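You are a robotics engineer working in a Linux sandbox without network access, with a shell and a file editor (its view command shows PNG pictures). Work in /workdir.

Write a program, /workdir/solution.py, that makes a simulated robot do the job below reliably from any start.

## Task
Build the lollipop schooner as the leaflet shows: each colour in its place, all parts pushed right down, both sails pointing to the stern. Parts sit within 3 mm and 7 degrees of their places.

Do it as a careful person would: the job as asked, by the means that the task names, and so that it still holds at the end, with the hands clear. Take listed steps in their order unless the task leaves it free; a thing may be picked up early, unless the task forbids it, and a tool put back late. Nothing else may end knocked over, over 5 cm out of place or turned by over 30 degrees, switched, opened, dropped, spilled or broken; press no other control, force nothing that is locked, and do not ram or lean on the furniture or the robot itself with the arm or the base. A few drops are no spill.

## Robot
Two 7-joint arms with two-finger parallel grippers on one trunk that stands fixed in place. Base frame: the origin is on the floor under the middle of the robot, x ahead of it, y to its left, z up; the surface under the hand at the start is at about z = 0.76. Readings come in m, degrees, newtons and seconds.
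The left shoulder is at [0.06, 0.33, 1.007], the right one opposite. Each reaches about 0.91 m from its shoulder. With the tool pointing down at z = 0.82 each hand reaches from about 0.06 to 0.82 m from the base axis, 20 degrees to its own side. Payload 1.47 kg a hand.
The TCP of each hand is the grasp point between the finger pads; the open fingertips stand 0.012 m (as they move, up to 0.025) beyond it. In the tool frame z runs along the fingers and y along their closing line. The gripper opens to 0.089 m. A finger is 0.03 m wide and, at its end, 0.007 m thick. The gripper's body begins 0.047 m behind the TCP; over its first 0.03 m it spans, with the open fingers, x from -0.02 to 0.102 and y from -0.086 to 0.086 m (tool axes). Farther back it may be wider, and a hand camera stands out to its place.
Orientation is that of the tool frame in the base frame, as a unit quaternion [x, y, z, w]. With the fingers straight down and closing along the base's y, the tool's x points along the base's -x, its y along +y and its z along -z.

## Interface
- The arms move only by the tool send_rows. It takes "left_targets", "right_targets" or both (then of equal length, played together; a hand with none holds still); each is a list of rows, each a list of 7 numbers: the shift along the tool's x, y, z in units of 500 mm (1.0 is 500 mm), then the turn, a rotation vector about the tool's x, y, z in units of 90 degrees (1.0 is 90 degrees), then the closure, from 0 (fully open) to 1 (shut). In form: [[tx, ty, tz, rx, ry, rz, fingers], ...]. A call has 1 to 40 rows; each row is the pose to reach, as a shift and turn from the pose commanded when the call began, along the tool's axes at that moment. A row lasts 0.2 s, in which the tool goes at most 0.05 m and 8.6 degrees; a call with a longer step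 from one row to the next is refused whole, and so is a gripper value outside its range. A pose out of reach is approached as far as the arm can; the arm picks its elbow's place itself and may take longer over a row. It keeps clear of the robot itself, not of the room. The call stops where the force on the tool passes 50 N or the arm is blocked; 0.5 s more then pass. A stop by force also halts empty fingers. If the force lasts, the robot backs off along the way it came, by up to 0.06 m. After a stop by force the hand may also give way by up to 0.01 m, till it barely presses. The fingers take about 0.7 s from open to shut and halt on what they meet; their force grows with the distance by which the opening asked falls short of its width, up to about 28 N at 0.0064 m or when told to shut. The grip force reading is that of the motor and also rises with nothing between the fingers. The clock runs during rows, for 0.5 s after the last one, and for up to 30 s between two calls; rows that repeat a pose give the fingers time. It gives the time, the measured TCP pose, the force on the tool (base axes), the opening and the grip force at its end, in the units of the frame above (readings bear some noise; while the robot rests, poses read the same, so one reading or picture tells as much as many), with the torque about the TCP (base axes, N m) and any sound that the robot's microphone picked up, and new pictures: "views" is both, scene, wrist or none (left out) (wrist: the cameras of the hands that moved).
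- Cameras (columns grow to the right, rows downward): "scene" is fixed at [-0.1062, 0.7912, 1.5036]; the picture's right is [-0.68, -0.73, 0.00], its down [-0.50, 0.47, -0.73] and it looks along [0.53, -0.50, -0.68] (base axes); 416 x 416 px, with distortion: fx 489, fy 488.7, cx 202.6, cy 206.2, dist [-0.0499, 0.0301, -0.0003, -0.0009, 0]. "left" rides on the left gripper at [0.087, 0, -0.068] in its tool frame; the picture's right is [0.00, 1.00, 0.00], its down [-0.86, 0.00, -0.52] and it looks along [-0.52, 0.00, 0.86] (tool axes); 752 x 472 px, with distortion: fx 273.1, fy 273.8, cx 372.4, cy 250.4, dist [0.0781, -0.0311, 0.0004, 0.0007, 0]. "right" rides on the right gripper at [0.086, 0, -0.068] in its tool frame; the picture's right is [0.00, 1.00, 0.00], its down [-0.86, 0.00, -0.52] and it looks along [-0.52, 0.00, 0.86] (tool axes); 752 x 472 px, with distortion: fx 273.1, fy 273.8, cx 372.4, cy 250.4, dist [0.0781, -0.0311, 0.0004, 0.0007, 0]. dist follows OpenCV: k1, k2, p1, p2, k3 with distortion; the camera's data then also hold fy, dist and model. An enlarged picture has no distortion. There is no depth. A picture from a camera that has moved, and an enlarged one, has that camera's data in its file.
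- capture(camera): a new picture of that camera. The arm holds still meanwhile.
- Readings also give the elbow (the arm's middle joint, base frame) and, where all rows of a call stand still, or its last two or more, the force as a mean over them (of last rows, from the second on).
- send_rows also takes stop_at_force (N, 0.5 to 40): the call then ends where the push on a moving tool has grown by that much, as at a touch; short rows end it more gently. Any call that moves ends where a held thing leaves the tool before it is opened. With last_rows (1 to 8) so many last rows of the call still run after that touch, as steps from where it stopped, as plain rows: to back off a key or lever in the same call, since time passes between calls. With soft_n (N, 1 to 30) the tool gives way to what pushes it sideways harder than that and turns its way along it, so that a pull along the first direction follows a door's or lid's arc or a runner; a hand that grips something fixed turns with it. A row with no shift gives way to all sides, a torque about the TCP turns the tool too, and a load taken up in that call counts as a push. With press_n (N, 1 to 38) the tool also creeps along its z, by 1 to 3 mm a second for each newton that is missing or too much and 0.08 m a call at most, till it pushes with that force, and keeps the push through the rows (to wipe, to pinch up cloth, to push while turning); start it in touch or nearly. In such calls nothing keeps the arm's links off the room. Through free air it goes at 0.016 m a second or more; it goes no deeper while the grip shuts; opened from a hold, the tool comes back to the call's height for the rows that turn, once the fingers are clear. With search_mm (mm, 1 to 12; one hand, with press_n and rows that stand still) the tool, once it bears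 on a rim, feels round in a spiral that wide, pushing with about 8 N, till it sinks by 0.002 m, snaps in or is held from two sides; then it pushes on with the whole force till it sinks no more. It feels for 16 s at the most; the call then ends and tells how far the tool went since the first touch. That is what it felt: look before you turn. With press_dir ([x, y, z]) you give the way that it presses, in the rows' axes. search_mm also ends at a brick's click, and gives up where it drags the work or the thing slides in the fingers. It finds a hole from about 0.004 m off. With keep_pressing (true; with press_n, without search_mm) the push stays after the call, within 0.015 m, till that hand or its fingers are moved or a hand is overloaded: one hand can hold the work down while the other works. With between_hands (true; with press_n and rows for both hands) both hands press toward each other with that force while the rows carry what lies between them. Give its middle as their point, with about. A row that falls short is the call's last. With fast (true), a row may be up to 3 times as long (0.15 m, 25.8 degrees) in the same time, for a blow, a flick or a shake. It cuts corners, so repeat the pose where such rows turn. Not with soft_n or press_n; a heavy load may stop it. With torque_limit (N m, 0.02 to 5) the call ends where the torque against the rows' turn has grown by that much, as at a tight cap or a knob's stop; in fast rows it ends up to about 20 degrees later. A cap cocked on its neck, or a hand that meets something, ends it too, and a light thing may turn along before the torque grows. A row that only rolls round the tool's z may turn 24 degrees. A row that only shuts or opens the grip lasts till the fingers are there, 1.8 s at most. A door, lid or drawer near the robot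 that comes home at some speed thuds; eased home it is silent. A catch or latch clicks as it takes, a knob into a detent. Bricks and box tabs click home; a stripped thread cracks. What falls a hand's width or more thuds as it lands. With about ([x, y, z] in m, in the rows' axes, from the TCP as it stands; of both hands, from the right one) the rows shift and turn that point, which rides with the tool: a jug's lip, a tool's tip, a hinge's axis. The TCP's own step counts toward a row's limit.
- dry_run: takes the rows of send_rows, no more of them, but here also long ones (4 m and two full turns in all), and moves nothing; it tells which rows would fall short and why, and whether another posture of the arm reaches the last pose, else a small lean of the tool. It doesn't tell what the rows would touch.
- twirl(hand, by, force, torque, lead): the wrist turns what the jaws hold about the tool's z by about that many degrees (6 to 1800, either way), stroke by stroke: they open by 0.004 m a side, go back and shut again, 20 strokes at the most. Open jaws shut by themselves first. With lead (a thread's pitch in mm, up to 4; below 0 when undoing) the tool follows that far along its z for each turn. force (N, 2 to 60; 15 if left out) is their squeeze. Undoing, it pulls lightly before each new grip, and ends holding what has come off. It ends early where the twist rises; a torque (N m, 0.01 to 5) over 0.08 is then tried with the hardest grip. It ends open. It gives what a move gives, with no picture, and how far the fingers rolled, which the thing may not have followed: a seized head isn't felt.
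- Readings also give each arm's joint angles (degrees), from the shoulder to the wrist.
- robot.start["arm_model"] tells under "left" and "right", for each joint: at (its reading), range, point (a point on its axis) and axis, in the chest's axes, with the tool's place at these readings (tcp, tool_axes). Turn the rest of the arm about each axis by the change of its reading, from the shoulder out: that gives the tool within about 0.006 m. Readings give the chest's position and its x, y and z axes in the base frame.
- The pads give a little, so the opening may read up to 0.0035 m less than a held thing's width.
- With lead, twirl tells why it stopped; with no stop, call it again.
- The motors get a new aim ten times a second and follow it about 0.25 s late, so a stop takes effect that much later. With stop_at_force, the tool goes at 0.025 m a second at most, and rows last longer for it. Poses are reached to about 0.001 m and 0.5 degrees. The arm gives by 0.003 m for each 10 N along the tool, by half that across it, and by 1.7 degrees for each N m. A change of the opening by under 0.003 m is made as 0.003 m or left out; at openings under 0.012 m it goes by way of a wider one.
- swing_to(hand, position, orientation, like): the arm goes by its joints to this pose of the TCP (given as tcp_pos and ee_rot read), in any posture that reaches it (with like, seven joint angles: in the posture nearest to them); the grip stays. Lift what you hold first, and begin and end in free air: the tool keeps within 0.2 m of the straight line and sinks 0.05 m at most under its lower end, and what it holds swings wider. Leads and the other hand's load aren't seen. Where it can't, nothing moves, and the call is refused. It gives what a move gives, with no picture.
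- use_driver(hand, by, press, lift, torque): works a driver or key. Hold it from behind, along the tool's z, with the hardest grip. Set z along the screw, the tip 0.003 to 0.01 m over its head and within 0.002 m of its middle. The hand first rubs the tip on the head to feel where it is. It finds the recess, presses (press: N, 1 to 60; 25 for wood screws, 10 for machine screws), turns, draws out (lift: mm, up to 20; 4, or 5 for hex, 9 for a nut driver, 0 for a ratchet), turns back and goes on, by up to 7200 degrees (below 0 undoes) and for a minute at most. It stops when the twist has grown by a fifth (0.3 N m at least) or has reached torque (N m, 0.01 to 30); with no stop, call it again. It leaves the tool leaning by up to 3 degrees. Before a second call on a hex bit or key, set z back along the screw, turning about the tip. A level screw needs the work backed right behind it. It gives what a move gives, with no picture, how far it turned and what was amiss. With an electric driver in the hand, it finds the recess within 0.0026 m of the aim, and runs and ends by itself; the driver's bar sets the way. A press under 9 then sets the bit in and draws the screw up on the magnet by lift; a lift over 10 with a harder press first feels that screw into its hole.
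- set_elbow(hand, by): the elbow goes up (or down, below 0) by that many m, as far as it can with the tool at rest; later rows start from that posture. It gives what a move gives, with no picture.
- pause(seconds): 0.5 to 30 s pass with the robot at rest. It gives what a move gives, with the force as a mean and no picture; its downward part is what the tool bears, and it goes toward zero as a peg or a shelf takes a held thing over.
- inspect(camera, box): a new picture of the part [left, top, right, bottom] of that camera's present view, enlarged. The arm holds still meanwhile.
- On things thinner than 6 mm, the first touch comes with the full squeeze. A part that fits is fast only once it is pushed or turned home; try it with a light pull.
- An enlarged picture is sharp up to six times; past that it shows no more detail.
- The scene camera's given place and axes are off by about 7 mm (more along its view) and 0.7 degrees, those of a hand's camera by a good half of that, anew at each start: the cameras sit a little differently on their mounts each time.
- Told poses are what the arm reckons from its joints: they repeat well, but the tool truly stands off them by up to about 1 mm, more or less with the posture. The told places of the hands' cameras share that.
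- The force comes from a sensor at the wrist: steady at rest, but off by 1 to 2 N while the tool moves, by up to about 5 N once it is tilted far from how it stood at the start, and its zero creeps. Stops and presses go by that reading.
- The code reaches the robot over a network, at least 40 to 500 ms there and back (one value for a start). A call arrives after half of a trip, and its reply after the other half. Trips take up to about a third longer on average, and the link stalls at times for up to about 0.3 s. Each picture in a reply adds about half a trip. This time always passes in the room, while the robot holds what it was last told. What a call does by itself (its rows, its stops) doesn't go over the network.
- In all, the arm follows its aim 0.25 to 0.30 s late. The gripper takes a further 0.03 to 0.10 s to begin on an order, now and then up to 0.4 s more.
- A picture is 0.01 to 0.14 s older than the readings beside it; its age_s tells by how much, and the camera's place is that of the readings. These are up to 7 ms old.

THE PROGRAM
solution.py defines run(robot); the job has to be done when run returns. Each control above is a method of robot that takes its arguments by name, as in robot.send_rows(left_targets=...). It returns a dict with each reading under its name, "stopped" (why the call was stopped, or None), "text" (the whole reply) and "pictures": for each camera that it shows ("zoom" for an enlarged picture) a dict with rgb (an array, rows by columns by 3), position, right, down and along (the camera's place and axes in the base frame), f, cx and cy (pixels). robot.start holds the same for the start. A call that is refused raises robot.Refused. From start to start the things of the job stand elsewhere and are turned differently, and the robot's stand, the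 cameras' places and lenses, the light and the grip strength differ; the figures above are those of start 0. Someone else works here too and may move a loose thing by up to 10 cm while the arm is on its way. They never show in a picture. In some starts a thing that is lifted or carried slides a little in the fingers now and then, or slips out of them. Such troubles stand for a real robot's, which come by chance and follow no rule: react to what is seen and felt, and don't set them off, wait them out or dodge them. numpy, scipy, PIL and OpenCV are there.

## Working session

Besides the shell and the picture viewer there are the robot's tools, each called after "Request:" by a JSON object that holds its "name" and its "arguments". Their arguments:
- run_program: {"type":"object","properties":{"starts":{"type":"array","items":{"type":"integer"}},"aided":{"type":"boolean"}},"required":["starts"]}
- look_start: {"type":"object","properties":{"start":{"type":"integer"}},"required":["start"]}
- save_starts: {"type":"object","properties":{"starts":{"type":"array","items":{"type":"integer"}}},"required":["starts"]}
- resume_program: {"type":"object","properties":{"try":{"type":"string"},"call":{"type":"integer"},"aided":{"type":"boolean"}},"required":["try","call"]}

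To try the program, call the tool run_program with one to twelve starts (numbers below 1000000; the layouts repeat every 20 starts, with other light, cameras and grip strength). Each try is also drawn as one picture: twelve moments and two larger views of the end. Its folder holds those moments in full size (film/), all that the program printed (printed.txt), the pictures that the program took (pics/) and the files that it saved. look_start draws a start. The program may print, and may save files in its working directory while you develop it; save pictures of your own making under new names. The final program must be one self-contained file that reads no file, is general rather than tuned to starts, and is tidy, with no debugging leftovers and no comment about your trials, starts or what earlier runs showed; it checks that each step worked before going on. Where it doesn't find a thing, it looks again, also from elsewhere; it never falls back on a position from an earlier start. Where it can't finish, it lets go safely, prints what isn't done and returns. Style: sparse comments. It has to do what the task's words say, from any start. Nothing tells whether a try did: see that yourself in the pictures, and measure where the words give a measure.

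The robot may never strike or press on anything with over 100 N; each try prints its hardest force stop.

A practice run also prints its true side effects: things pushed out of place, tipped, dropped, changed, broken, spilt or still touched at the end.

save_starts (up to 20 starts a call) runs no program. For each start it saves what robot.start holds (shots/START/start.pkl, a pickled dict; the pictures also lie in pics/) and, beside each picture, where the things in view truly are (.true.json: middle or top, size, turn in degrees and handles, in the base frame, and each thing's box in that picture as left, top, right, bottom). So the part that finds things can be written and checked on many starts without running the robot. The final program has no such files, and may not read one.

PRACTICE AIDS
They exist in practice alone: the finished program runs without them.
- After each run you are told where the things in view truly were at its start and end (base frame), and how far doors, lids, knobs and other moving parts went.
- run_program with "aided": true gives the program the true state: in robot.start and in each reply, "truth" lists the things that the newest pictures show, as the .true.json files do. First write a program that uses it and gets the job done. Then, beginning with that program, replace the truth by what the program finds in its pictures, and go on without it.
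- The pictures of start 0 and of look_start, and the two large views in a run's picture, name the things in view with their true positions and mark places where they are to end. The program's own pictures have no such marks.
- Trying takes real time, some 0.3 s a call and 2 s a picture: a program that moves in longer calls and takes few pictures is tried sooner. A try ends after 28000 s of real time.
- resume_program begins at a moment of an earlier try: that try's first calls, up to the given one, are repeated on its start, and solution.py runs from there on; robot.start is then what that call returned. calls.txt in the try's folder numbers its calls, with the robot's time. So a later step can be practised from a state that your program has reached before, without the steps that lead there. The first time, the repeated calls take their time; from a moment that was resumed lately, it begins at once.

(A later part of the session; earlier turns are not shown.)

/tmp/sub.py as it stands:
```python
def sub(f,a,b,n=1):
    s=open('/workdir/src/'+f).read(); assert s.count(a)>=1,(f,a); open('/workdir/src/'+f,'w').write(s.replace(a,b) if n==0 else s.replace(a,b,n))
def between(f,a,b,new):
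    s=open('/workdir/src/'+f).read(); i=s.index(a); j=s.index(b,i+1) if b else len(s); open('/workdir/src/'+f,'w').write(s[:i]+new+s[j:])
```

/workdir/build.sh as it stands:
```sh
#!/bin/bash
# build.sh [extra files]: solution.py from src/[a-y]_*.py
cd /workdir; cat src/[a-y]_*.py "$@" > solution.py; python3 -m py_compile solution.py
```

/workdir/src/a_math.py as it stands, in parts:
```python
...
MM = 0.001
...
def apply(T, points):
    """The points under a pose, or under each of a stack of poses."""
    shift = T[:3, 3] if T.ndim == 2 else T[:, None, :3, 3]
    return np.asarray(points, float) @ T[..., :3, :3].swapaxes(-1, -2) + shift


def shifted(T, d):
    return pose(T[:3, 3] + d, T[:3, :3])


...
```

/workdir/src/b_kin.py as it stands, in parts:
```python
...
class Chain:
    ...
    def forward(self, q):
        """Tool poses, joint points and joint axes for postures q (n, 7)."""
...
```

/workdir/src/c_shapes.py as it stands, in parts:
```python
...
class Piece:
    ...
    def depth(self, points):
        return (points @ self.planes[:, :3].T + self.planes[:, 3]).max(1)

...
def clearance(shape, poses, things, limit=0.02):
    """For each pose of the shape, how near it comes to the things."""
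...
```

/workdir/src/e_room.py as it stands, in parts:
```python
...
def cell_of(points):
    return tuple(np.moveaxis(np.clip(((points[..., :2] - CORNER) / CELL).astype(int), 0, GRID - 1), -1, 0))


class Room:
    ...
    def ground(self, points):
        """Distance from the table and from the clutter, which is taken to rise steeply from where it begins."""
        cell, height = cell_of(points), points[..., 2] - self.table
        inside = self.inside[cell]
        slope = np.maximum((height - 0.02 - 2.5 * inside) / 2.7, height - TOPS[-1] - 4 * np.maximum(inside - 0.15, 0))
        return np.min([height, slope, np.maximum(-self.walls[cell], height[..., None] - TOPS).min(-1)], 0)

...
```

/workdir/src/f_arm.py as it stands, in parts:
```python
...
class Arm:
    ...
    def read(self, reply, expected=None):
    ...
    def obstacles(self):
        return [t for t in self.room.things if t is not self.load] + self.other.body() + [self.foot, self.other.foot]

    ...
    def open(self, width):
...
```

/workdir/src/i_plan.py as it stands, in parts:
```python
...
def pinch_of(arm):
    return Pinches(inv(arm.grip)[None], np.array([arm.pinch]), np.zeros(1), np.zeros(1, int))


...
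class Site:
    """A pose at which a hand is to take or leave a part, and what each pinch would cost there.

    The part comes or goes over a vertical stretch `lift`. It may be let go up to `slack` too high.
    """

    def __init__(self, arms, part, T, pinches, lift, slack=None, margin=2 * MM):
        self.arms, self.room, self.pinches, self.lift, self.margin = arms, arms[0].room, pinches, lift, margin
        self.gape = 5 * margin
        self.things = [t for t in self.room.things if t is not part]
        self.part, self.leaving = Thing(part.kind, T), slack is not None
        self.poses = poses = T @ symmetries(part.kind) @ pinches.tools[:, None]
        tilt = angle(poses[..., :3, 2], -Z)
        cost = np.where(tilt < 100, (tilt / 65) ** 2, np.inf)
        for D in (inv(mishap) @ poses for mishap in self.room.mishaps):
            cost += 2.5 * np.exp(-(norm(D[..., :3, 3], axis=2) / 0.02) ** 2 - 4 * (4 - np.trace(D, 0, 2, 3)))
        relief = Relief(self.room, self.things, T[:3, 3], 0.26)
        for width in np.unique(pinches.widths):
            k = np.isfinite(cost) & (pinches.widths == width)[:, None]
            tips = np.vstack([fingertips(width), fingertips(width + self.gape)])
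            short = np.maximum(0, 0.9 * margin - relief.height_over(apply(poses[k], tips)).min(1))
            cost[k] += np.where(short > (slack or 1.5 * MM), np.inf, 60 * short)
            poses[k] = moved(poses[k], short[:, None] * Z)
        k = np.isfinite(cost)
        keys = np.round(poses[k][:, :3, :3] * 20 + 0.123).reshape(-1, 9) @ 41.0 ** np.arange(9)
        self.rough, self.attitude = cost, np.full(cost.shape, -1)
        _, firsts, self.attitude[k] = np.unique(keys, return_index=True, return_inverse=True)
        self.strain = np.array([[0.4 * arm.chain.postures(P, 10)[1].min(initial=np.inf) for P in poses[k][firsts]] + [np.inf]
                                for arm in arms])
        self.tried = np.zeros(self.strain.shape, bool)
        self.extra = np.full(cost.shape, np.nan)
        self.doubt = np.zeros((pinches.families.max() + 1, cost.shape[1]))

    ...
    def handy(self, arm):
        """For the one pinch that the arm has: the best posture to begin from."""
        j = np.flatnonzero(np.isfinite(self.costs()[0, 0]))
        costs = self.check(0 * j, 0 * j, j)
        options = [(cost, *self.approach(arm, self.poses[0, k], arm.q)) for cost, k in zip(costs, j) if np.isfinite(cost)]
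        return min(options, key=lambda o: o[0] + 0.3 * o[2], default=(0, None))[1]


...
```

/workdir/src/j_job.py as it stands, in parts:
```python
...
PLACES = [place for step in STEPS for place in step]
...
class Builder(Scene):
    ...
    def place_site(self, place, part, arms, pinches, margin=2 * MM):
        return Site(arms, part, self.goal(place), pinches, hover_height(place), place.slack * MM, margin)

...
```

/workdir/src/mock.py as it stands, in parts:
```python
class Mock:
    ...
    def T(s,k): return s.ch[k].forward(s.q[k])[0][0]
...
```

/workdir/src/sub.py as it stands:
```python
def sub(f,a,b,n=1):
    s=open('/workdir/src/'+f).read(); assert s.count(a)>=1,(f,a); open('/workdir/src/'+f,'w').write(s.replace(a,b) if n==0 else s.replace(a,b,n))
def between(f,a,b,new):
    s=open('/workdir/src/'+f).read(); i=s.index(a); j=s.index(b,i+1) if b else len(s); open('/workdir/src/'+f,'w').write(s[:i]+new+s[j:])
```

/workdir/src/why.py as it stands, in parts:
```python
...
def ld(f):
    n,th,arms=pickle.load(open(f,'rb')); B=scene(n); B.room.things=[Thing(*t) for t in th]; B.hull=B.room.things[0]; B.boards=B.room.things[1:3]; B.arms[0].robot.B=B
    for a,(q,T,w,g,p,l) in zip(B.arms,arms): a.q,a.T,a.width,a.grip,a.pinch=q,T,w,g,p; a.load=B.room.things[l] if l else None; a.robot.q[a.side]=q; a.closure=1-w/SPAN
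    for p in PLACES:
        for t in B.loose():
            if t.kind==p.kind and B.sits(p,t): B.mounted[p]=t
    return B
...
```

```bash
cd /workdir; export OMP_NUM_THREADS=1 OPENBLAS_NUM_THREADS=1; cat src/plan0.py; cat > /tmp/w.py <<'EOF'
import sys; F=sys.argv[1]; sys.argv=sys.argv[:1]
exec(open('/workdir/src/why.py').read())
B=ld(F); a=[a for a in B.arms if a.load][0]; part=a.load; place=[p for p in PLACES if p.kind==part.kind and p not in B.mounted][0]
site=B.place_site(place,part,[a],pinch_of(a),MM); q=site.handy(a); T=a.chain.forward(q)[0]@a.grip
print(T[0], B.hull.T)
print('ground',B.room.ground(apply(T,part.shape.corners)).min()*1e3, B.room.depth(apply(T,part.shape.corners)).max())
for t in a.obstacles(): print(t.kind, clearance(part.shape,T,[t])*1e3) if clearance(part.shape,T,[t])<0.02 else 0
EOF
python3 /tmp/w.py /tmp/dry26_0.pkl; ls runs | grep -E "start(26|6)$"
```

```text
# offline planning test over the layouts with true poses
exec(open('/workdir/src/det.py').read().split("if __name__")[0]); exec(open('/workdir/src/mock.py').read())
def scene(n):
    V,F,T,room=setup(n); B=Builder(Mock(n)); B.room.__dict__.update(room.__dict__); B.hull=F[0]; B.boards=F[1:]
    B.room.things+=[Thing(k,P@pose([0,0,0.006*(k=='lifebuoy')])) for k,P,_ in pickle.load(open(f'/workdir/data/det{n}.pkl','rb'))]
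    map_clutter(B.room,V)
    return B
if __name__=='__main__':
  for n in map(int,sys.argv[1:]):
    B=scene(n); s=f'{n}'; t0=time.time()
    for step in STEPS:
        for place in step:
            for margin in MARGINS:
                parts=[t for t in B.loose() if t.kind==place.kind]; tight='t'*(margin<0.002)
                plans=[(p,t) for t in parts if (p:=B.plan(t,place,margin))]
                if plans: break
            (cost,source,c),part=min(plans,key=lambda o:o[0][0],default=((0,B.pick_site(parts[0],margin),None),parts[0]))
            tl=lambda T: f'{angle(T[:3,2],-Z):.0f}'
            s+=f" {place.kind[:2]+place.kind.split()[-1][0]}:"+(f"{c.arm.side[0].upper()}{cost:.1f}"+('H' if len(c.poses)==1 else '')+tight+('s' if c.width==0.004 else '') if c else 'NONE')
            if not c: s+=f'(g{len(choose(source.pinches,[source],300))})'
            part.T=B.goal(place); B.mounted[place]=part
    print(s,round(time.time()-t0),flush=True)
[[-1.   0.1 -0.   0.6]
 [-0.1 -1.   0.   0.1]
 [-0.   0.   1.   0.9]
 [ 0.   0.   0.   1. ]] [[-1.   0.1 -0.   0.5]
 [-0.1 -1.   0.   0.1]
 [-0.   0.   1.   0.8]
 [ 0.   0.   0.   1. ]]
ground -8.8662588818187 0.024787601
hull [8.5]
006_start6
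017_start26
023_start26
027_start26
```

```bash
cd /workdir; export OMP_NUM_THREADS=1 OPENBLAS_NUM_THREADS=1; cat >> /tmp/w.py <<'EOF'
np.set_printoptions(precision=3)
P=apply(T,part.shape.corners)[0]; k=B.room.ground(P).argmin(); print(P[k], B.room.depth(P[k]), B.room.walls[cell_of(P[k])])
im=np.dstack([(B.room.inside>0)*120+(B.room.walls[...,0]>0)*100]*3).astype('uint8')
for t in B.room.things[:3]:
    c=np.array(cell_of(apply(t.T,t.shape.corners))).T[:,::-1]; cv2.polylines(im,[cv2.convexHull(c.astype('int32'))],True,(0,255,0))
cv2.imwrite('/workdir/v/a.png',cv2.resize(im[::-1,::-1],None,fx=2.5,fy=2.5,interpolation=0))
EOF
python3 /tmp/w.py /tmp/dry26_0.pkl | tail -1; ls runs/027_start26 runs/027_start26/pics | head -40
```

```text
[0.629 0.129 0.818] 0.024787601 [ 0.006 -0.024 -0.064 -0.116]
runs/027_start26:
calls.txt
film
film.png
log.txt
ov
pics
printed.txt
solution.py
state112.pkl
state166.pkl
state195.pkl
state222.pkl
state245.pkl
state276.pkl
state297.pkl
state328.pkl
state383.pkl
state410.pkl
state442.pkl
state464.pkl
state489.pkl
state510.pkl
state534.pkl
state61.pkl
state72.pkl

runs/027_start26/pics:
000_left.json
000_left.png
000_right.json
000_right.png
000_scene.json
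000_scene.png
012_left.json
012_left.png
013_right.json
013_right.png
016_right.json
016_right.png
```

View /workdir/v/a.png

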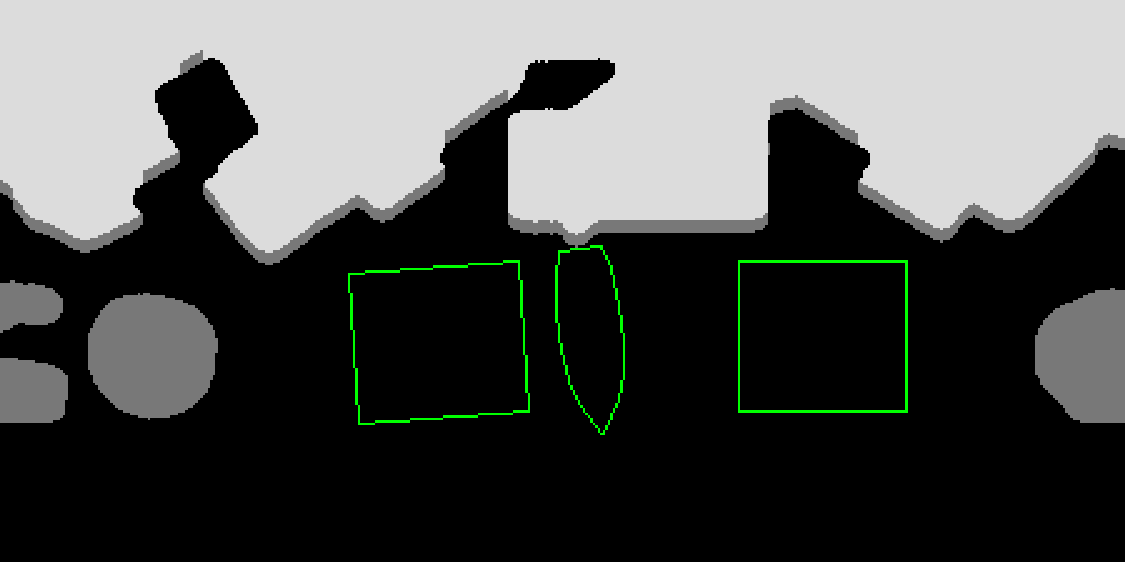

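Request:
{"name": "look_start", "arguments": {"start": 26}}

```text
time: 0.0
left_tcp_pos: [0.3536, 0.2973, 1.0917]
left_ee_rot: [0.002, 1.0, -0.003, 0.0]
left_ft_force: [0.0, 0.0, 0.0]
left_moment: [0.0, 0.0, 0.0]
left_gripper_width: 0.0887
left_finger_force: 0.0
left_joint angles: [56.5, -44.9, -31.6, 126.7, -21.4, 93.2, -148.6]
left_elbow: [-0.0141, 0.491, 1.2459]
right_tcp_pos: [0.3855, -0.0724, 1.0983]
right_ee_rot: [0.001, 1.0, 0.0, 0.0]
right_ft_force: [0.0, 0.0, 0.0]
right_moment: [0.0, 0.0, 0.0]
right_gripper_width: 0.0887
right_finger_force: 0.0
right_joint angles: [38.3, -12.0, 0.1, 108.2, 0.0, 83.8, -141.6]
right_elbow: [0.0522, -0.336, 1.305]
chest position: [-0.0001, -0.0001, 1.0071]
chest axes: [[1.0, -0.0002, 0.0], [0.0002, 1.0, 0.0], [0.0, 0.0, 1.0]]
pictures: runs/039_start26/pics/000_scene.png, runs/039_start26/pics/000_right.png, runs/039_start26/pics/000_left.png
```

View /workdir/runs/039_start26/pics/000_left.png

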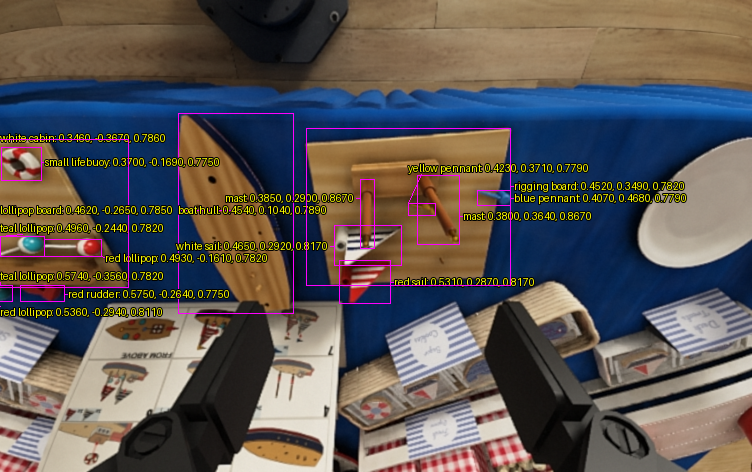

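```bash
cd /workdir; export OMP_NUM_THREADS=1 OPENBLAS_NUM_THREADS=1; cat > /tmp/e3.py <<'EOF'
exec(open('/workdir/src/sub.py').read())
sub('i_plan.py','''        self.gape = 5 * margin
''','''        while 0 < self.lift < 0.13 and self.room.clearance(part.shape, shifted(T, self.lift * Z)[None], [])[0] < 4 * MM:
            self.lift += 0.01
        self.gape = 5 * margin
''')
sub('i_plan.py',"The part comes or goes over a vertical stretch `lift`. It may","The part comes or goes over a vertical stretch `lift`, or more if clutter is near. It may")
EOF
python3 /tmp/e3.py; sed -n 66,78p src/i_plan.py; ./build.sh; NOISE=1 python3 src/dry.py 26;  cat /tmp/dr1.txt /tmp/dr2.txt | grep -E "^(28|29|38|39)"
```

```text
    return Pinches(tools, widths, costs, np.unique(families, axis=0, return_inverse=True)[1].ravel())


def pinch_of(arm):
    return Pinches(inv(arm.grip)[None], np.array([arm.pinch]), np.zeros(1), np.zeros(1, int))


def fingertips(width):
    return np.array(box((-0.0155, 0.0155), width / 2 * np.array([-1, -1, 1, 1]) + [-0.007, 0, 0, 0.007], (tip_reach(width),)))


class Site:
    """A pose at which a hand is to take or leave a part, and what each pinch would cost there.
26 13 calls 268 sim 454 cpu 142 PASS_ON gap23@swin
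28 13 calls 268 sim 447 cpu 75 SET_DOWN
29 13 calls 255 sim 425 cpu 77 PASS_ON
38 13 calls 263 sim 446 cpu 107 PASS_ON
39 13 calls 256 sim 441 cpu 65 
```

```bash
cd /workdir; ./build.sh src/zdev.py; ls hook.py; cat lg.sh tr.sh; df -h /workdir | tail -1
```

```text
# lg.sh RUN [grep -v pattern]: short log
grep -v 'survey\|fit[0-9]* search\|> see_load\|< see_load\|> close_on\|> let_go\|> park\|< pick\|> lower\|> plan' runs/*$1/log.txt | sed 's/stopped in row \([0-9]*\) ([a-z]* hand): the force on the tool changed.*/force row \1/; s/; the commanded pose.*//; s/ cpu [0-9]$//; s/  */ /g' | cut -c1-170
# tr.sh RUN [before] [after]: log round troubles
bash lg.sh $1 | grep -v ' hull sup\|< insert\|> insert\|> verify\|> pick\|< plan\|park True\|fit[0-9]* look_over\|check_all\|< lower True\|< verify' | cut -c1-130 | grep -B${2:-7} -A${3:-2} 'FLIP\|TROUBLE\|CRASH\|SHUT\|BACKOUT\|REFUSED'
/dev/vda        252G  5.5G   76G   7% /ls: cannot access 'hook.py': No such file or directory
```

Request:
{"name": "run_program", "arguments": {"starts": [118,101,106,103,108,115], "aided": true}}

```text
start 118: the program ran to its end; ended at 732 s after 386 calls; force stops 0; side effects: none; picture: runs/040_start118/film.png
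truly, at the start (base frame, m): boat hull middle [0.438, 0.108, 0.789], turned -91.0 degrees; mast middle [0.342, 0.435, 0.867], turned -90.0 degrees; red sail middle [0.487, 0.347, 0.817], turned -90.0 degrees; yellow pennant middle [0.288, 0.328, 0.779], turned -46.0 degrees; mast middle [0.342, 0.36, 0.867], turned -90.0 degrees; white sail middle [0.422, 0.357, 0.817], turned -90.0 degrees; blue pennant middle [0.366, 0.524, 0.779], turned 27.0 degrees; red lollipop middle [0.447, -0.106, 0.778], turned 179.0 degrees; teal lollipop middle [0.533, -0.171, 0.774], turned -5.0 degrees; teal lollipop middle [0.497, -0.342, 0.79], turned 104.0 degrees; red lollipop middle [0.517, -0.254, 0.792], turned 76.0 degrees; white cabin middle [0.281, -0.07, 0.783], turned 73.0 degrees; small lifebuoy middle [0.439, -0.26, 0.775], turned 82.0 degrees; red rudder middle [0.275, -0.22, 0.77], turned -165.0 degrees; lollipop board middle [0.412, -0.215, 0.785], turned -90.0 degrees; schooner leaflet middle [0.67, 0.08, 0.893], turned -90.0 degrees
truly, at the end (base frame, m): boat hull middle [0.438, 0.108, 0.789], turned -91.0 degrees; mast middle [0.439, 0.134, 0.881], turned -136.0 degrees; red sail middle [0.438, 0.064, 0.904], turned -91.0 degrees; yellow pennant middle [0.438, 0.049, 0.97], turned -91.0 degrees; mast middle [0.438, 0.032, 0.881], turned -94.0 degrees; white sail middle [0.44, 0.177, 0.904], turned -91.0 degrees; blue pennant middle [0.439, 0.153, 0.97], turned -90.0 degrees; red lollipop middle [0.405, 0.062, 0.825], turned 128.0 degrees; teal lollipop middle [0.405, 0.111, 0.825], turned 86.0 degrees; teal lollipop middle [0.471, 0.062, 0.825], turned 179.0 degrees; red lollipop middle [0.471, 0.111, 0.825], turned 154.0 degrees; white cabin middle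 [0.439, 0.191, 0.827], turned -91.0 degrees; small lifebuoy middle [0.439, 0.191, 0.842], turned 179.0 degrees; red rudder middle [0.44, 0.258, 0.799], turned -90.0 degrees; rigging board middle [0.412, 0.415, 0.782], turned -90.0 degrees; side plate middle [0.38, -0.64, 0.77], turned -90.0 degrees
The schooner is built.
calls 386 time 732 real 812 cpu 162

start 101: the program ran to its end; ended at 1157 s after 552 calls; force stops 0; side effects: none; picture: runs/040_start101/film.png
truly, at the start (base frame, m): boat hull middle [0.416, 0.192, 0.789], turned 62.0 degrees; mast middle [0.379, 0.527, 0.867], turned -93.0 degrees; red sail middle [0.519, 0.432, 0.817], turned -93.0 degrees; yellow pennant middle [0.417, 0.597, 0.779], turned -124.0 degrees; mast middle [0.375, 0.452, 0.867], turned -93.0 degrees; white sail middle [0.455, 0.445, 0.817], turned -93.0 degrees; blue pennant middle [0.418, 0.656, 0.77], turned -2.0 degrees; red lollipop middle [0.576, -0.015, 0.782], turned 177.0 degrees; teal lollipop middle [0.507, -0.091, 0.782], turned -170.0 degrees; teal lollipop middle [0.57, -0.218, 0.778], turned 15.0 degrees; red lollipop middle [0.498, -0.137, 0.778], turned -9.0 degrees; white cabin middle [0.365, -0.151, 0.786], turned -90.0 degrees; small lifebuoy middle [0.463, -0.244, 0.775], turned -144.0 degrees; red rudder middle [0.468, -0.015, 0.775], turned 53.0 degrees; lollipop board middle [0.462, -0.115, 0.785], turned -90.0 degrees; rigging board middle [0.448, 0.503, 0.782], turned -93.0 degrees
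truly, at the end (base frame, m): boat hull middle [0.416, 0.192, 0.789], turned 62.0 degrees; mast middle [0.452, 0.258, 0.881], turned -126.0 degrees; red sail middle [0.437, 0.23, 0.904], turned 62.0 degrees; yellow pennant middle [0.443, 0.242, 0.97], turned 61.0 degrees; mast middle [0.403, 0.168, 0.881], turned -130.0 degrees; white sail middle [0.384, 0.13, 0.903], turned 63.0 degrees; blue pennant middle [0.395, 0.151, 0.97], turned 63.0 degrees; red lollipop middle [0.386, 0.206, 0.825], turned 122.0 degrees; teal lollipop middle [0.443, 0.173, 0.825], turned -154.0 degrees; teal lollipop middle [0.408, 0.248, 0.825], turned 112.0 degrees; red lollipop middle [0.468, 0.216, 0.825], turned -150.0 degrees; white cabin middle [0.377, 0.119, 0.827], turned -118.0 degrees; small lifebuoy middle [0.377, 0.119, 0.842], turned 152.0 degrees; red rudder middle [0.345, 0.06, 0.799], turned 61.0 degrees; rigging board middle [0.448, 0.503, 0.782], turned -93.0 degrees; side plate middle [0.43, -0.54, 0.77], turned -90.0 degrees
Trouble: the teal lollipop is not where it was.
Trouble: the red lollipop is not to be seen in the hand.
Trouble: the teal lollipop is not where it was.
Trouble: the main pennant does not sit right.
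The schooner is built.
calls 552 time 1157 real 1352 cpu 380

start 106: the program ran to its end; ended at 690 s after 394 calls; force stops 0; side effects: none; picture: runs/040_start106/film.png
truly, at the start (base frame, m): boat hull middle [0.454, 0.104, 0.789], turned -173.0 degrees; mast middle [0.38, 0.364, 0.867], turned -86.0 degrees; red sail middle [0.531, 0.287, 0.817], turned -86.0 degrees; yellow pennant middle [0.423, 0.371, 0.779], turned 81.0 degrees; mast middle [0.385, 0.29, 0.867], turned -86.0 degrees; white sail middle [0.465, 0.292, 0.817], turned -86.0 degrees; blue pennant middle [0.407, 0.468, 0.779], turned 76.0 degrees; red lollipop middle [0.493, -0.161, 0.782], turned 178.0 degrees; teal lollipop middle [0.496, -0.244, 0.782], turned -164.0 degrees; teal lollipop middle [0.574, -0.356, 0.782], turned 161.0 degrees; red lollipop middle [0.536, -0.294, 0.811], turned -90.0 degrees; white cabin middle [0.346, -0.367, 0.786], turned -22.0 degrees; small lifebuoy middle [0.37, -0.169, 0.775], turned 61.0 degrees; red rudder middle [0.575, -0.264, 0.775], turned 138.0 degrees; rigging board middle [0.452, 0.349, 0.782], turned -86.0 degrees; lollipop board middle [0.462, -0.265, 0.785], turned -90.0 degrees
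truly, at the end (base frame, m): boat hull middle [0.454, 0.104, 0.789], turned -173.0 degrees; mast middle [0.378, 0.094, 0.881], turned -117.0 degrees; red sail middle [0.41, 0.098, 0.904], turned -173.0 degrees; yellow pennant middle [0.395, 0.095, 0.97], turned -173.0 degrees; mast middle [0.48, 0.107, 0.881], turned -117.0 degrees; white sail middle [0.522, 0.112, 0.904], turned -173.0 degrees; blue pennant middle [0.498, 0.109, 0.969], turned -172.0 degrees; red lollipop middle [0.406, 0.13, 0.825], turned 17.0 degrees; teal lollipop middle [0.452, 0.136, 0.825], turned 43.0 degrees; teal lollipop middle [0.414, 0.065, 0.825], turned 173.0 degrees; red lollipop middle [0.462, 0.071, 0.825], turned -170.0 degrees; white cabin middle [0.536, 0.114, 0.827], turned -173.0 degrees; small lifebuoy middle [0.536, 0.114, 0.842], turned 7.0 degrees; red rudder middle [0.603, 0.123, 0.8], turned -172.0 degrees; rigging board middle [0.451, 0.349, 0.782], turned -86.0 degrees; side plate middle [0.43, -0.69, 0.77], turned -90.0 degrees
The schooner is built.
calls 394 time 690 real 786 cpu 127

start 103: the program ran to its end; ended at 547 s after 295 calls; force stops 0; side effects: none; picture: runs/040_start103/film.png
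truly, at the start (base frame, m): boat hull middle [0.514, 0.2, 0.789], turned -95.0 degrees; mast middle [0.385, 0.534, 0.867], turned -92.0 degrees; red sail middle [0.527, 0.441, 0.817], turned -92.0 degrees; yellow pennant middle [0.46, 0.664, 0.765], turned 0.0 degrees; mast middle [0.382, 0.459, 0.867], turned -92.0 degrees; white sail middle [0.462, 0.453, 0.817], turned -92.0 degrees; blue pennant middle [0.479, 0.604, 0.779], turned -24.0 degrees; red lollipop middle [0.492, 0.062, 0.773], turned 51.0 degrees; teal lollipop middle [0.617, -0.105, 0.769], turned -38.0 degrees; teal lollipop middle [0.497, -0.209, 0.782], turned 4.0 degrees; red lollipop middle [0.562, -0.125, 0.791], turned 85.0 degrees; white cabin middle [0.366, -0.007, 0.786], turned -136.0 degrees; small lifebuoy middle [0.367, -0.214, 0.775], turned 69.0 degrees; red rudder middle [0.468, -0.057, 0.775], turned -32.0 degrees; rigging board middle [0.454, 0.511, 0.782], turned -92.0 degrees; lollipop board middle [0.462, -0.115, 0.785], turned -90.0 degrees
truly, at the end (base frame, m): boat hull middle [0.514, 0.2, 0.789], turned -95.0 degrees; mast middle [0.507, 0.123, 0.881], turned -133.0 degrees; red sail middle [0.527, 0.441, 0.817], turned -92.0 degrees; yellow pennant middle [0.46, 0.664, 0.765], turned 0.0 degrees; white sail middle [0.462, 0.453, 0.817], turned -92.0 degrees; blue pennant middle [0.479, 0.604, 0.779], turned -24.0 degrees; red lollipop middle [0.491, 0.059, 0.769], turned 16.0 degrees; teal lollipop middle [0.543, 0.153, 0.825], turned -175.0 degrees; red lollipop middle [0.548, 0.201, 0.825], turned 148.0 degrees; white cabin middle [0.521, 0.282, 0.827], turned -95.0 degrees; small lifebuoy middle [0.521, 0.282, 0.842], turned 175.0 degrees; red rudder middle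 [0.526, 0.349, 0.799], turned -95.0 degrees; lollipop board middle [0.462, -0.115, 0.785], turned -90.0 degrees; schooner leaflet middle [0.72, 0.18, 0.893], turned -90.0 degrees; side plate middle [0.43, -0.54, 0.77], turned -90.0 degrees; striped menu card middle [0.677, -0.254, 0.799], turned -121.0 degrees
Trouble: the red lollipop is not where it was.
Trouble: the red lollipop cannot be taken.
Trouble: the red lollipop cannot be taken.
Trouble: the red lollipop cannot be taken.
Trouble: the red lollipop cannot be taken.
CAP
calls 295 time 547 real 844 cpu 309

start 108: the program ran to its end; ended at 935 s after 449 calls; force stops 0; side effects: none; picture: runs/040_start108/film.png
truly, at the start (base frame, m): boat hull middle [0.64, 0.055, 0.789], turned 97.0 degrees; mast middle [0.592, 0.385, 0.867], turned -90.0 degrees; red sail middle [0.737, 0.297, 0.817], turned -90.0 degrees; yellow pennant middle [0.674, 0.51, 0.77], turned -3.0 degrees; mast middle [0.592, 0.31, 0.867], turned -90.0 degrees; white sail middle [0.672, 0.307, 0.817], turned -90.0 degrees; blue pennant middle [0.557, 0.433, 0.779], turned -153.0 degrees; red lollipop middle [0.79, -0.123, 0.769], turned 21.0 degrees; teal lollipop middle [0.781, -0.238, 0.782], turned -3.0 degrees; teal lollipop middle [0.751, -0.432, 0.769], turned 116.0 degrees; red lollipop middle [0.763, -0.347, 0.792], turned 97.0 degrees; white cabin middle [0.648, -0.303, 0.786], turned 150.0 degrees; small lifebuoy middle [0.569, -0.314, 0.775], turned -31.0 degrees; red rudder middle [0.551, -0.379, 0.789], turned 97.0 degrees
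truly, at the end (base frame, m): boat hull middle [0.64, 0.055, 0.789], turned 97.0 degrees; mast middle [0.643, 0.029, 0.881], turned -121.0 degrees; red sail middle [0.634, 0.099, 0.905], turned 97.0 degrees; yellow pennant middle [0.633, 0.114, 0.97], turned 97.0 degrees; mast middle [0.631, 0.131, 0.881], turned -101.0 degrees; white sail middle [0.648, -0.013, 0.904], turned 97.0 degrees; blue pennant middle [0.645, 0.012, 0.97], turned 97.0 degrees; red lollipop middle [0.668, 0.104, 0.825], turned -147.0 degrees; teal lollipop middle [0.674, 0.057, 0.825], turned -135.0 degrees; teal lollipop middle [0.602, 0.096, 0.825], turned -155.0 degrees; red lollipop middle [0.609, 0.047, 0.825], turned -141.0 degrees; white cabin middle [0.65, -0.027, 0.827], turned 97.0 degrees; small lifebuoy middle [0.65, -0.027, 0.842], turned 7.0 degrees; red rudder middle [0.658, -0.094, 0.799], turned 97.0 degrees
The schooner is built.
calls 449 time 935 real 1010 cpu 179

start 115: the program ran to its end; ended at 772 s after 413 calls; force stops 0; side effects: none; picture: runs/040_start115/film.png
truly, at the start (base frame, m): boat hull middle [0.475, 0.145, 0.789], turned -95.0 degrees; mast middle [0.435, 0.488, 0.867], turned -88.0 degrees; red sail middle [0.583, 0.405, 0.817], turned -88.0 degrees; yellow pennant middle [0.544, 0.529, 0.779], turned -113.0 degrees; mast middle [0.438, 0.413, 0.867], turned -88.0 degrees; white sail middle [0.518, 0.413, 0.817], turned -88.0 degrees; blue pennant middle [0.415, 0.379, 0.779], turned -176.0 degrees; red lollipop middle [0.669, -0.127, 0.769], turned -155.0 degrees; teal lollipop middle [0.647, -0.189, 0.774], turned -86.0 degrees; teal lollipop middle [0.662, -0.309, 0.773], turned 130.0 degrees; red lollipop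 middle [0.52, -0.203, 0.778], turned -138.0 degrees; white cabin middle [0.526, -0.104, 0.786], turned 42.0 degrees; small lifebuoy middle [0.387, -0.157, 0.773], turned -30.0 degrees; red rudder middle [0.527, -0.263, 0.775], turned 25.0 degrees; rigging board middle [0.506, 0.47, 0.782], turned -88.0 degrees; striped menu card middle [0.744, 0.506, 0.802], turned -55.0 degrees
truly, at the end (base frame, m): boat hull middle [0.476, 0.145, 0.789], turned -95.0 degrees; mast middle [0.469, 0.069, 0.881], turned -136.0 degrees; red sail middle [0.472, 0.101, 0.904], turned -95.0 degrees; yellow pennant middle [0.471, 0.087, 0.97], turned -95.0 degrees; mast middle [0.478, 0.171, 0.881], turned -121.0 degrees; white sail middle [0.482, 0.214, 0.904], turned -95.0 degrees; blue pennant middle [0.48, 0.19, 0.969], turned -95.0 degrees; red lollipop middle [0.439, 0.102, 0.825], turned -67.0 degrees; teal lollipop middle [0.504, 0.096, 0.825], turned 166.0 degrees; teal lollipop middle [0.442, 0.152, 0.825], turned 54.0 degrees; red lollipop middle [0.509, 0.145, 0.825], turned 115.0 degrees; white cabin middle [0.483, 0.227, 0.827], turned 85.0 degrees; small lifebuoy middle [0.483, 0.228, 0.842], turned 86.0 degrees; red rudder middle [0.488, 0.294, 0.799], turned -95.0 degrees; rigging board middle [0.506, 0.47, 0.782], turned -88.0 degrees; side plate middle [0.48, -0.59, 0.77], turned -90.0 degrees
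The schooner is built.
calls 413 time 772 real 832 cpu 128
```

```bash
cd /workdir; bash tr.sh 040_start103 14 3; echo ------; bash tr.sh 040_start101 12 6
```

```text
 123 239 < close_on True width 9.9
 131 252 fit19 see_load mast sup 0.74/189 moved[ 0.8 0.8 -1.2] 0.9deg err[1.9 0.1 0.2] tilt 1/0
 134 254 fit20 see_load mast sup 0.72/205 moved[-0.2 0.4 0.3] 0.5deg err[1.2 0.3 0.9] tilt 0/0
 135 257 STOP send_rows force row 10
 139 261 fit21 verify mast sup 0.77/447 moved[ 0.2 0.2 -0.1] 1.3deg err[0.8 0.2 0.3] tilt 0/0
 139 261 > mount mast foremast left cost 0.1 w10 tilts [0, 0] at[ 0. 0. 119.7]
 145 272 fit22 look_again mast sup 0.84/201 moved[-0. 0.1 0. ] 0.2deg err[ 0.6 -0.7 0.4] tilt 0/0
 147 277 < close_on True width 9.9
 154 292 fit23 see_load mast sup 0.77/197 moved[-1.9 -0.3 0.3] 0.3deg err[ 0.2 -1. 0. ] tilt 0/0
 157 294 fit24 see_load mast sup 0.78/244 moved[ 0. -0.2 0.1] 0.4deg err[-0.5 0.1 1. ] tilt 0/0
 158 297 STOP send_rows force row 10
 164 306 fit25 verify mast sup 0.81/470 moved[ 0.1 0.5 -0.3] 1.6deg err[-0. 0.2 0.1] tilt 0/0
 164 306 > mount red lollipop aft port lollipop left cost 1.2 w26 tilts [17, 30] at[16.1 -0. 9.9]
 172 323 fit26 look_again red lollipop sup 0.46/185 moved[-0.2 0.9 0.1] 0.5deg err[1.9 1. 0.1] tilt 46/45
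 172 323 TROUBLE the red lollipop is not where it was
 172 323 > locate red lollipop
 172 323 > look_over [ 563.9 -124. 785. ] 0.125 0
 183 342 > mount red lollipop aft port lollipop left cost 1.4 w26 tilts [17, 30] at[16.1 -0. 9.9]
--
 252 470 < close_on True width 25.1
 262 488 fit40 see_load teal lollipop sup 0.60/330 moved[-3.7 -1.9 -2.1] 1.5deg err[-1.8 -0.3 -1.3] tilt 1/0
 267 496 fit41 see_load teal lollipop sup 0.54/387 moved[0.3 0.6 0.3] 1.2deg err[-1.5 -0.2 -0.6] tilt 1/1
 268 500 STOP send_rows force row 10
 272 503 fit42 verify teal lollipop sup 0.70/365 moved[2.3 0.3 0.1] 3.0deg err[-0.2 0.3 -0.6] tilt 1/2
 272 503 > free red lollipop
 272 503 > push red lollipop
 281 523 fit43 look_again red lollipop sup 0.76/103 moved[-0.1 0.4 0.3] 0.1deg err[ 0.5 -1. 0.6] tilt 91/90
 284 532 < push True 
 284 532 > locate red lollipop
 284 532 > look_over [492.5 61. 785. ] 0.125 0
 295 547 > free red lollipop
 295 547 > push red lollipop
 295 547 < push False cpu 49
 295 547 TROUBLE the red lollipop cannot be taken
 295 547 > free red lollipop
 295 547 > push red lollipop
 295 547 < push False cpu 49
 295 547 TROUBLE the red lollipop cannot be taken
 295 547 > free red lollipop
 295 547 > push red lollipop
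 295 547 < push False cpu 49
 295 547 TROUBLE the red lollipop cannot be taken
 295 547 > free red lollipop
 295 547 > push red lollipop
 295 547 < push False cpu 49
 295 547 TROUBLE the red lollipop cannot be taken
 295 547 CAP
 295 547 END real 844 cpu 309
------
 150 283 fit24 see_load mast sup 0.64/249 moved[-0.1 -0.4 -0.5] 0.4deg err[ 0.4 -2.2 -0.3] tilt 0/1
 151 287 STOP send_rows force row 10
 155 290 fit25 verify mast sup 0.71/462 moved[0.3 0.7 0.4] 2.2deg err[ 0.4 -0.6 0.5] tilt 0/0
 155 290 > mount red lollipop aft port lollipop right cost 2.6 w26 tilts [18, 75] at[17.4 -0. 10.9]
 161 304 fit26 look_again red lollipop sup 0.79/260 moved[-3.5 0.1 -0.6] 1.9deg err[-2. -1.1 -0. ] tilt 88/90
 163 309 < close_on True width 25.2
 173 329 fit27 see_load red lollipop sup 0.63/458 moved[-1.1 1.4 -1.6] 3.7deg err[-1.4 2. -2.5] tilt 2/1
 178 337 fit28 see_load red lollipop sup 0.64/468 moved[1. 0.4 0.6] 0.6deg err[ 0. 2.5 -1.5] tilt 0/1
 179 341 STOP send_rows force row 10
 183 344 fit29 verify red lollipop sup 0.74/419 moved[-0.2 -0.9 -0.2] 2.5deg err[-1.6 1.5 -2.6] tilt 3/3
 183 344 > mount teal lollipop fore port lollipop right cost 2.9 w26 tilts [30, 50] at[ -6. -15.1 12.6]
 192 366 fit30 look_again teal lollipop sup 0.77/243 moved[-3.9 1.3 -0.6] 1.1deg err[-1.7 1.5 -0.1] tilt 78/80
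 192 366 TROUBLE the teal lollipop is not where it was
 192 366 > locate teal lollipop
 192 366 > look_over [ 568.3 -216.5 785. ] 0.125 0
 203 384 > mount teal lollipop fore port lollipop right cost 3.2 w26 tilts [17, 63] at[ 9.9 -6.8 14.6]
 209 402 fit35 look_again teal lollipop sup 0.78/260 moved[-0.7 2.8 0.2] 1.2deg err[ 0.4 2.4 -3.1] tilt 78/80
 211 407 < close_on True width 25.6
 220 423 fit36 see_load teal lollipop sup 0.69/407 moved[-3.9 -1.2 -0.3] 2.4deg err[-1. 0.1 -3.1] tilt 2/2
--
 253 494 STOP send_rows force row 5
 254 496 STOP send_rows force row 3
 254 496 < lower False left [ 0.2 -0. 19. ] F[2.4 0.3 1.7] w26.0
 256 499 STOP send_rows force row 6
 257 500 STOP send_rows force row 3
 257 500 < lower False left [ 0.4 0. 16.5] F[ 1.8 -0.2 1.3] w26.0
 259 502 noroute right
 259 502 fit42 see_load red lollipop sup 0.48/181 moved[-1.5 3.5 1.9] 5.4deg err[-4.5 6.1 -7.7] tilt 5/3
 260 502 noroute right
 260 502 fit43 see_load red lollipop sup 0.47/183 moved[-1.2 3.3 1.8] 4.7deg err[-4.3 5.8 -8. ] tilt 5/3
 261 502 noroute right
 261 502 fit44 see_load red lollipop sup 0.48/183 moved[-1.3 3.4 1.9] 5.0deg err[-4.3 6. -7.9] tilt 5/3
 261 502 TROUBLE the red lollipop is not to be seen in the hand
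 261 502 > recover 
 263 529 > set_down left
 270 546 STOP send_rows force row 13
 272 549 > locate red lollipop
 272 549 > look_over [502.4 167.9 785. ] 0.125 0
 283 570 > mount red lollipop fore starboard lollipop left cost 1.7 w26 tilts [22, 60] at[21.5 -0. 2. ]
 287 584 fit47 look_again red lollipop sup 0.82/260 moved[ 0.3 0.1 -0. ] 0.3deg err[ 0.7 -0.2 -0.2] tilt 80/80
 289 588 < close_on True width 25.6
 302 615 fit48 see_load red lollipop sup 0.64/457 moved[-0.2 2.1 -0.6] 0.9deg err[-0.3 1.3 0.4] tilt 0/0
 305 617 fit49 see_load red lollipop sup 0.66/487 moved[-0.1 0.4 0.1] 0.3deg err[-0.8 2.2 -0.2] tilt 0/1
 306 622 STOP send_rows force row 10
 310 625 fit50 verify red lollipop sup 0.78/474 moved[-0.5 -2.1 0. ] 4.0deg err[-0.2 -0.1 -1. ] tilt 2/2
 310 625 > free teal lollipop
 310 625 > push teal lollipop
 310 625 noroute right
 310 625 noroute right
 317 668 fit51 look_again teal lollipop sup 0.67/171 moved[ 1.2 -3.2 2.6] 1.6deg err[ 0. -1.6 -0.7] tilt 89/90
 317 668 TROUBLE the teal lollipop is not where it was
 317 668 > locate teal lollipop
 317 668 > look_over [507. -92.6 785. ] 0.125 0
 329 690 > free teal lollipop
 329 690 > push teal lollipop
 332 724 fit54 look_again teal lollipop sup 0.62/138 moved[ 0.1 -0.7 0.7] 0.7deg err[ 0.5 -0.8 -2.3] tilt 90/90
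 333 728 STOP send_rows force row 14
--
 497 1064 fit79 see_load yellow pennant sup 0.75/206 moved[-0.9 -2.3 3.6] 2.8deg err[-0.2 -0.9 0.2] tilt 3/1
 497 1064 fit79 see_load mast sup 0.78/198 moved[-0.5 -0.6 -1.4] 0.6deg err[-0.9 -1. 1.1] tilt 1/1
 500 1066 fit80 see_load yellow pennant sup 0.69/206 moved[ 0.6 0.8 -0.9] 1.0deg err[ 0.5 -0.4 -0.2] tilt 2/1
 500 1066 fit80 see_load mast sup 0.76/207 moved[ 0.3 -0. -0.7] 0.1deg err[-0.6 -1.1 0.4] tilt 1/1
 505 1074 fit81 verify yellow pennant sup 0.73/309 moved[-0.5 0.7 -1.2] 2.6deg err[ 0.1 -0.5 -0.6] tilt 3/4
 505 1074 fit81 verify mast sup 0.76/139 moved[ 0.2 -0.1 0. ] 0.4deg err[ 0.6 -0.2 0.4] tilt 1/1
 518 1096 fit96 verify white sail sup 0.71/504 moved[0.5 0.1 0.3] 2.9deg err[ 0.9 -0.3 -1.4] tilt 1/2
 518 1096 fit96 verify mast sup 0.72/213 moved[0.5 1.6 0.8] 1.9deg err[ 0.3 0.3 -2.3] tilt 1/1
 522 1105 fit97 verify blue pennant sup 0.78/337 moved[-0.7 -0.4 2.8] 1.2deg err[ 0.4 -0.4 0.8] tilt 2/1
 522 1105 fit97 verify mast sup 0.70/159 moved[-0.5 -0.2 0.4] 0.6deg err[-0.2 0. -2. ] tilt 1/1
 526 1112 fit98 verify blue pennant sup 0.80/332 moved[0.7 0.5 2.3] 0.6deg err[ 0.8 -0.4 0.5] tilt 1/1
 526 1112 fit98 verify mast sup 0.66/147 moved[ 2.9 -0.6 0.2] 1.9deg err[ 2.7 -0.5 -1.8] tilt 1/1
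 526 1112 TROUBLE the main pennant does not sit right
 526 1112 > adjust blue pennant main pennant
 531 1121 fit99 look_again blue pennant sup 0.78/129 moved[ 0.1 -0.2 -0.1] 1.6deg err[ 0.9 -0.6 0.3] tilt 1/1
 533 1126 < close_on True width 2.4
 534 1127 STOP send_rows force row 3
 540 1135 fit100 verify blue pennant sup 0.76/315 moved[-5.3 -1.2 -0.6] 3.9deg err[ 0.7 0.6 -1.9] tilt 4/4
 540 1135 fit100 verify mast sup 0.78/162 moved[-2.9 0. 0.1] 2.0deg err[ 0.8 0.5 -1.8] tilt 1/2
```

```bash
cd /workdir; ls runs/040_start103/ov | tail -8; ls runs/040_start103/*.pkl; python3 - <<'EOF'
import cv2,glob
fs=sorted(glob.glob('/workdir/runs/040_start103/pics/*.png'))[-5:]
print(fs)
import numpy as np
ims=[cv2.resize(cv2.imread(f),(752,472)) for f in fs[-5:]]+[cv2.imread('/workdir/runs/040_start103/ov/043_look_again.jpg')[:472,:752]]
cv2.imwrite('/workdir/v/a.jpg',np.vstack([np.hstack(ims[i:i+2]) for i in (0,2,4)]))
EOF
```

```text
037_see_load.jpg
038_verify.jpg
039_look_again.jpg
040_see_load.jpg
041_see_load.jpg
042_verify.jpg
043_look_again.jpg
046_search.jpg
runs/040_start103/state117.pkl
runs/040_start103/state139.pkl
runs/040_start103/state164.pkl
runs/040_start103/state172.pkl
runs/040_start103/state212.pkl
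runs/040_start103/state241.pkl
runs/040_start103/state272.pkl
runs/040_start103/state295.pkl
runs/040_start103/state72.pkl
runs/040_start103/state96.pkl
['/workdir/runs/040_start103/pics/320_zoom.png', '/workdir/runs/040_start103/pics/328_left.png', '/workdir/runs/040_start103/pics/331_left.png', '/workdir/runs/040_start103/pics/333_left.png', '/workdir/runs/040_start103/pics/335_left.png']
```

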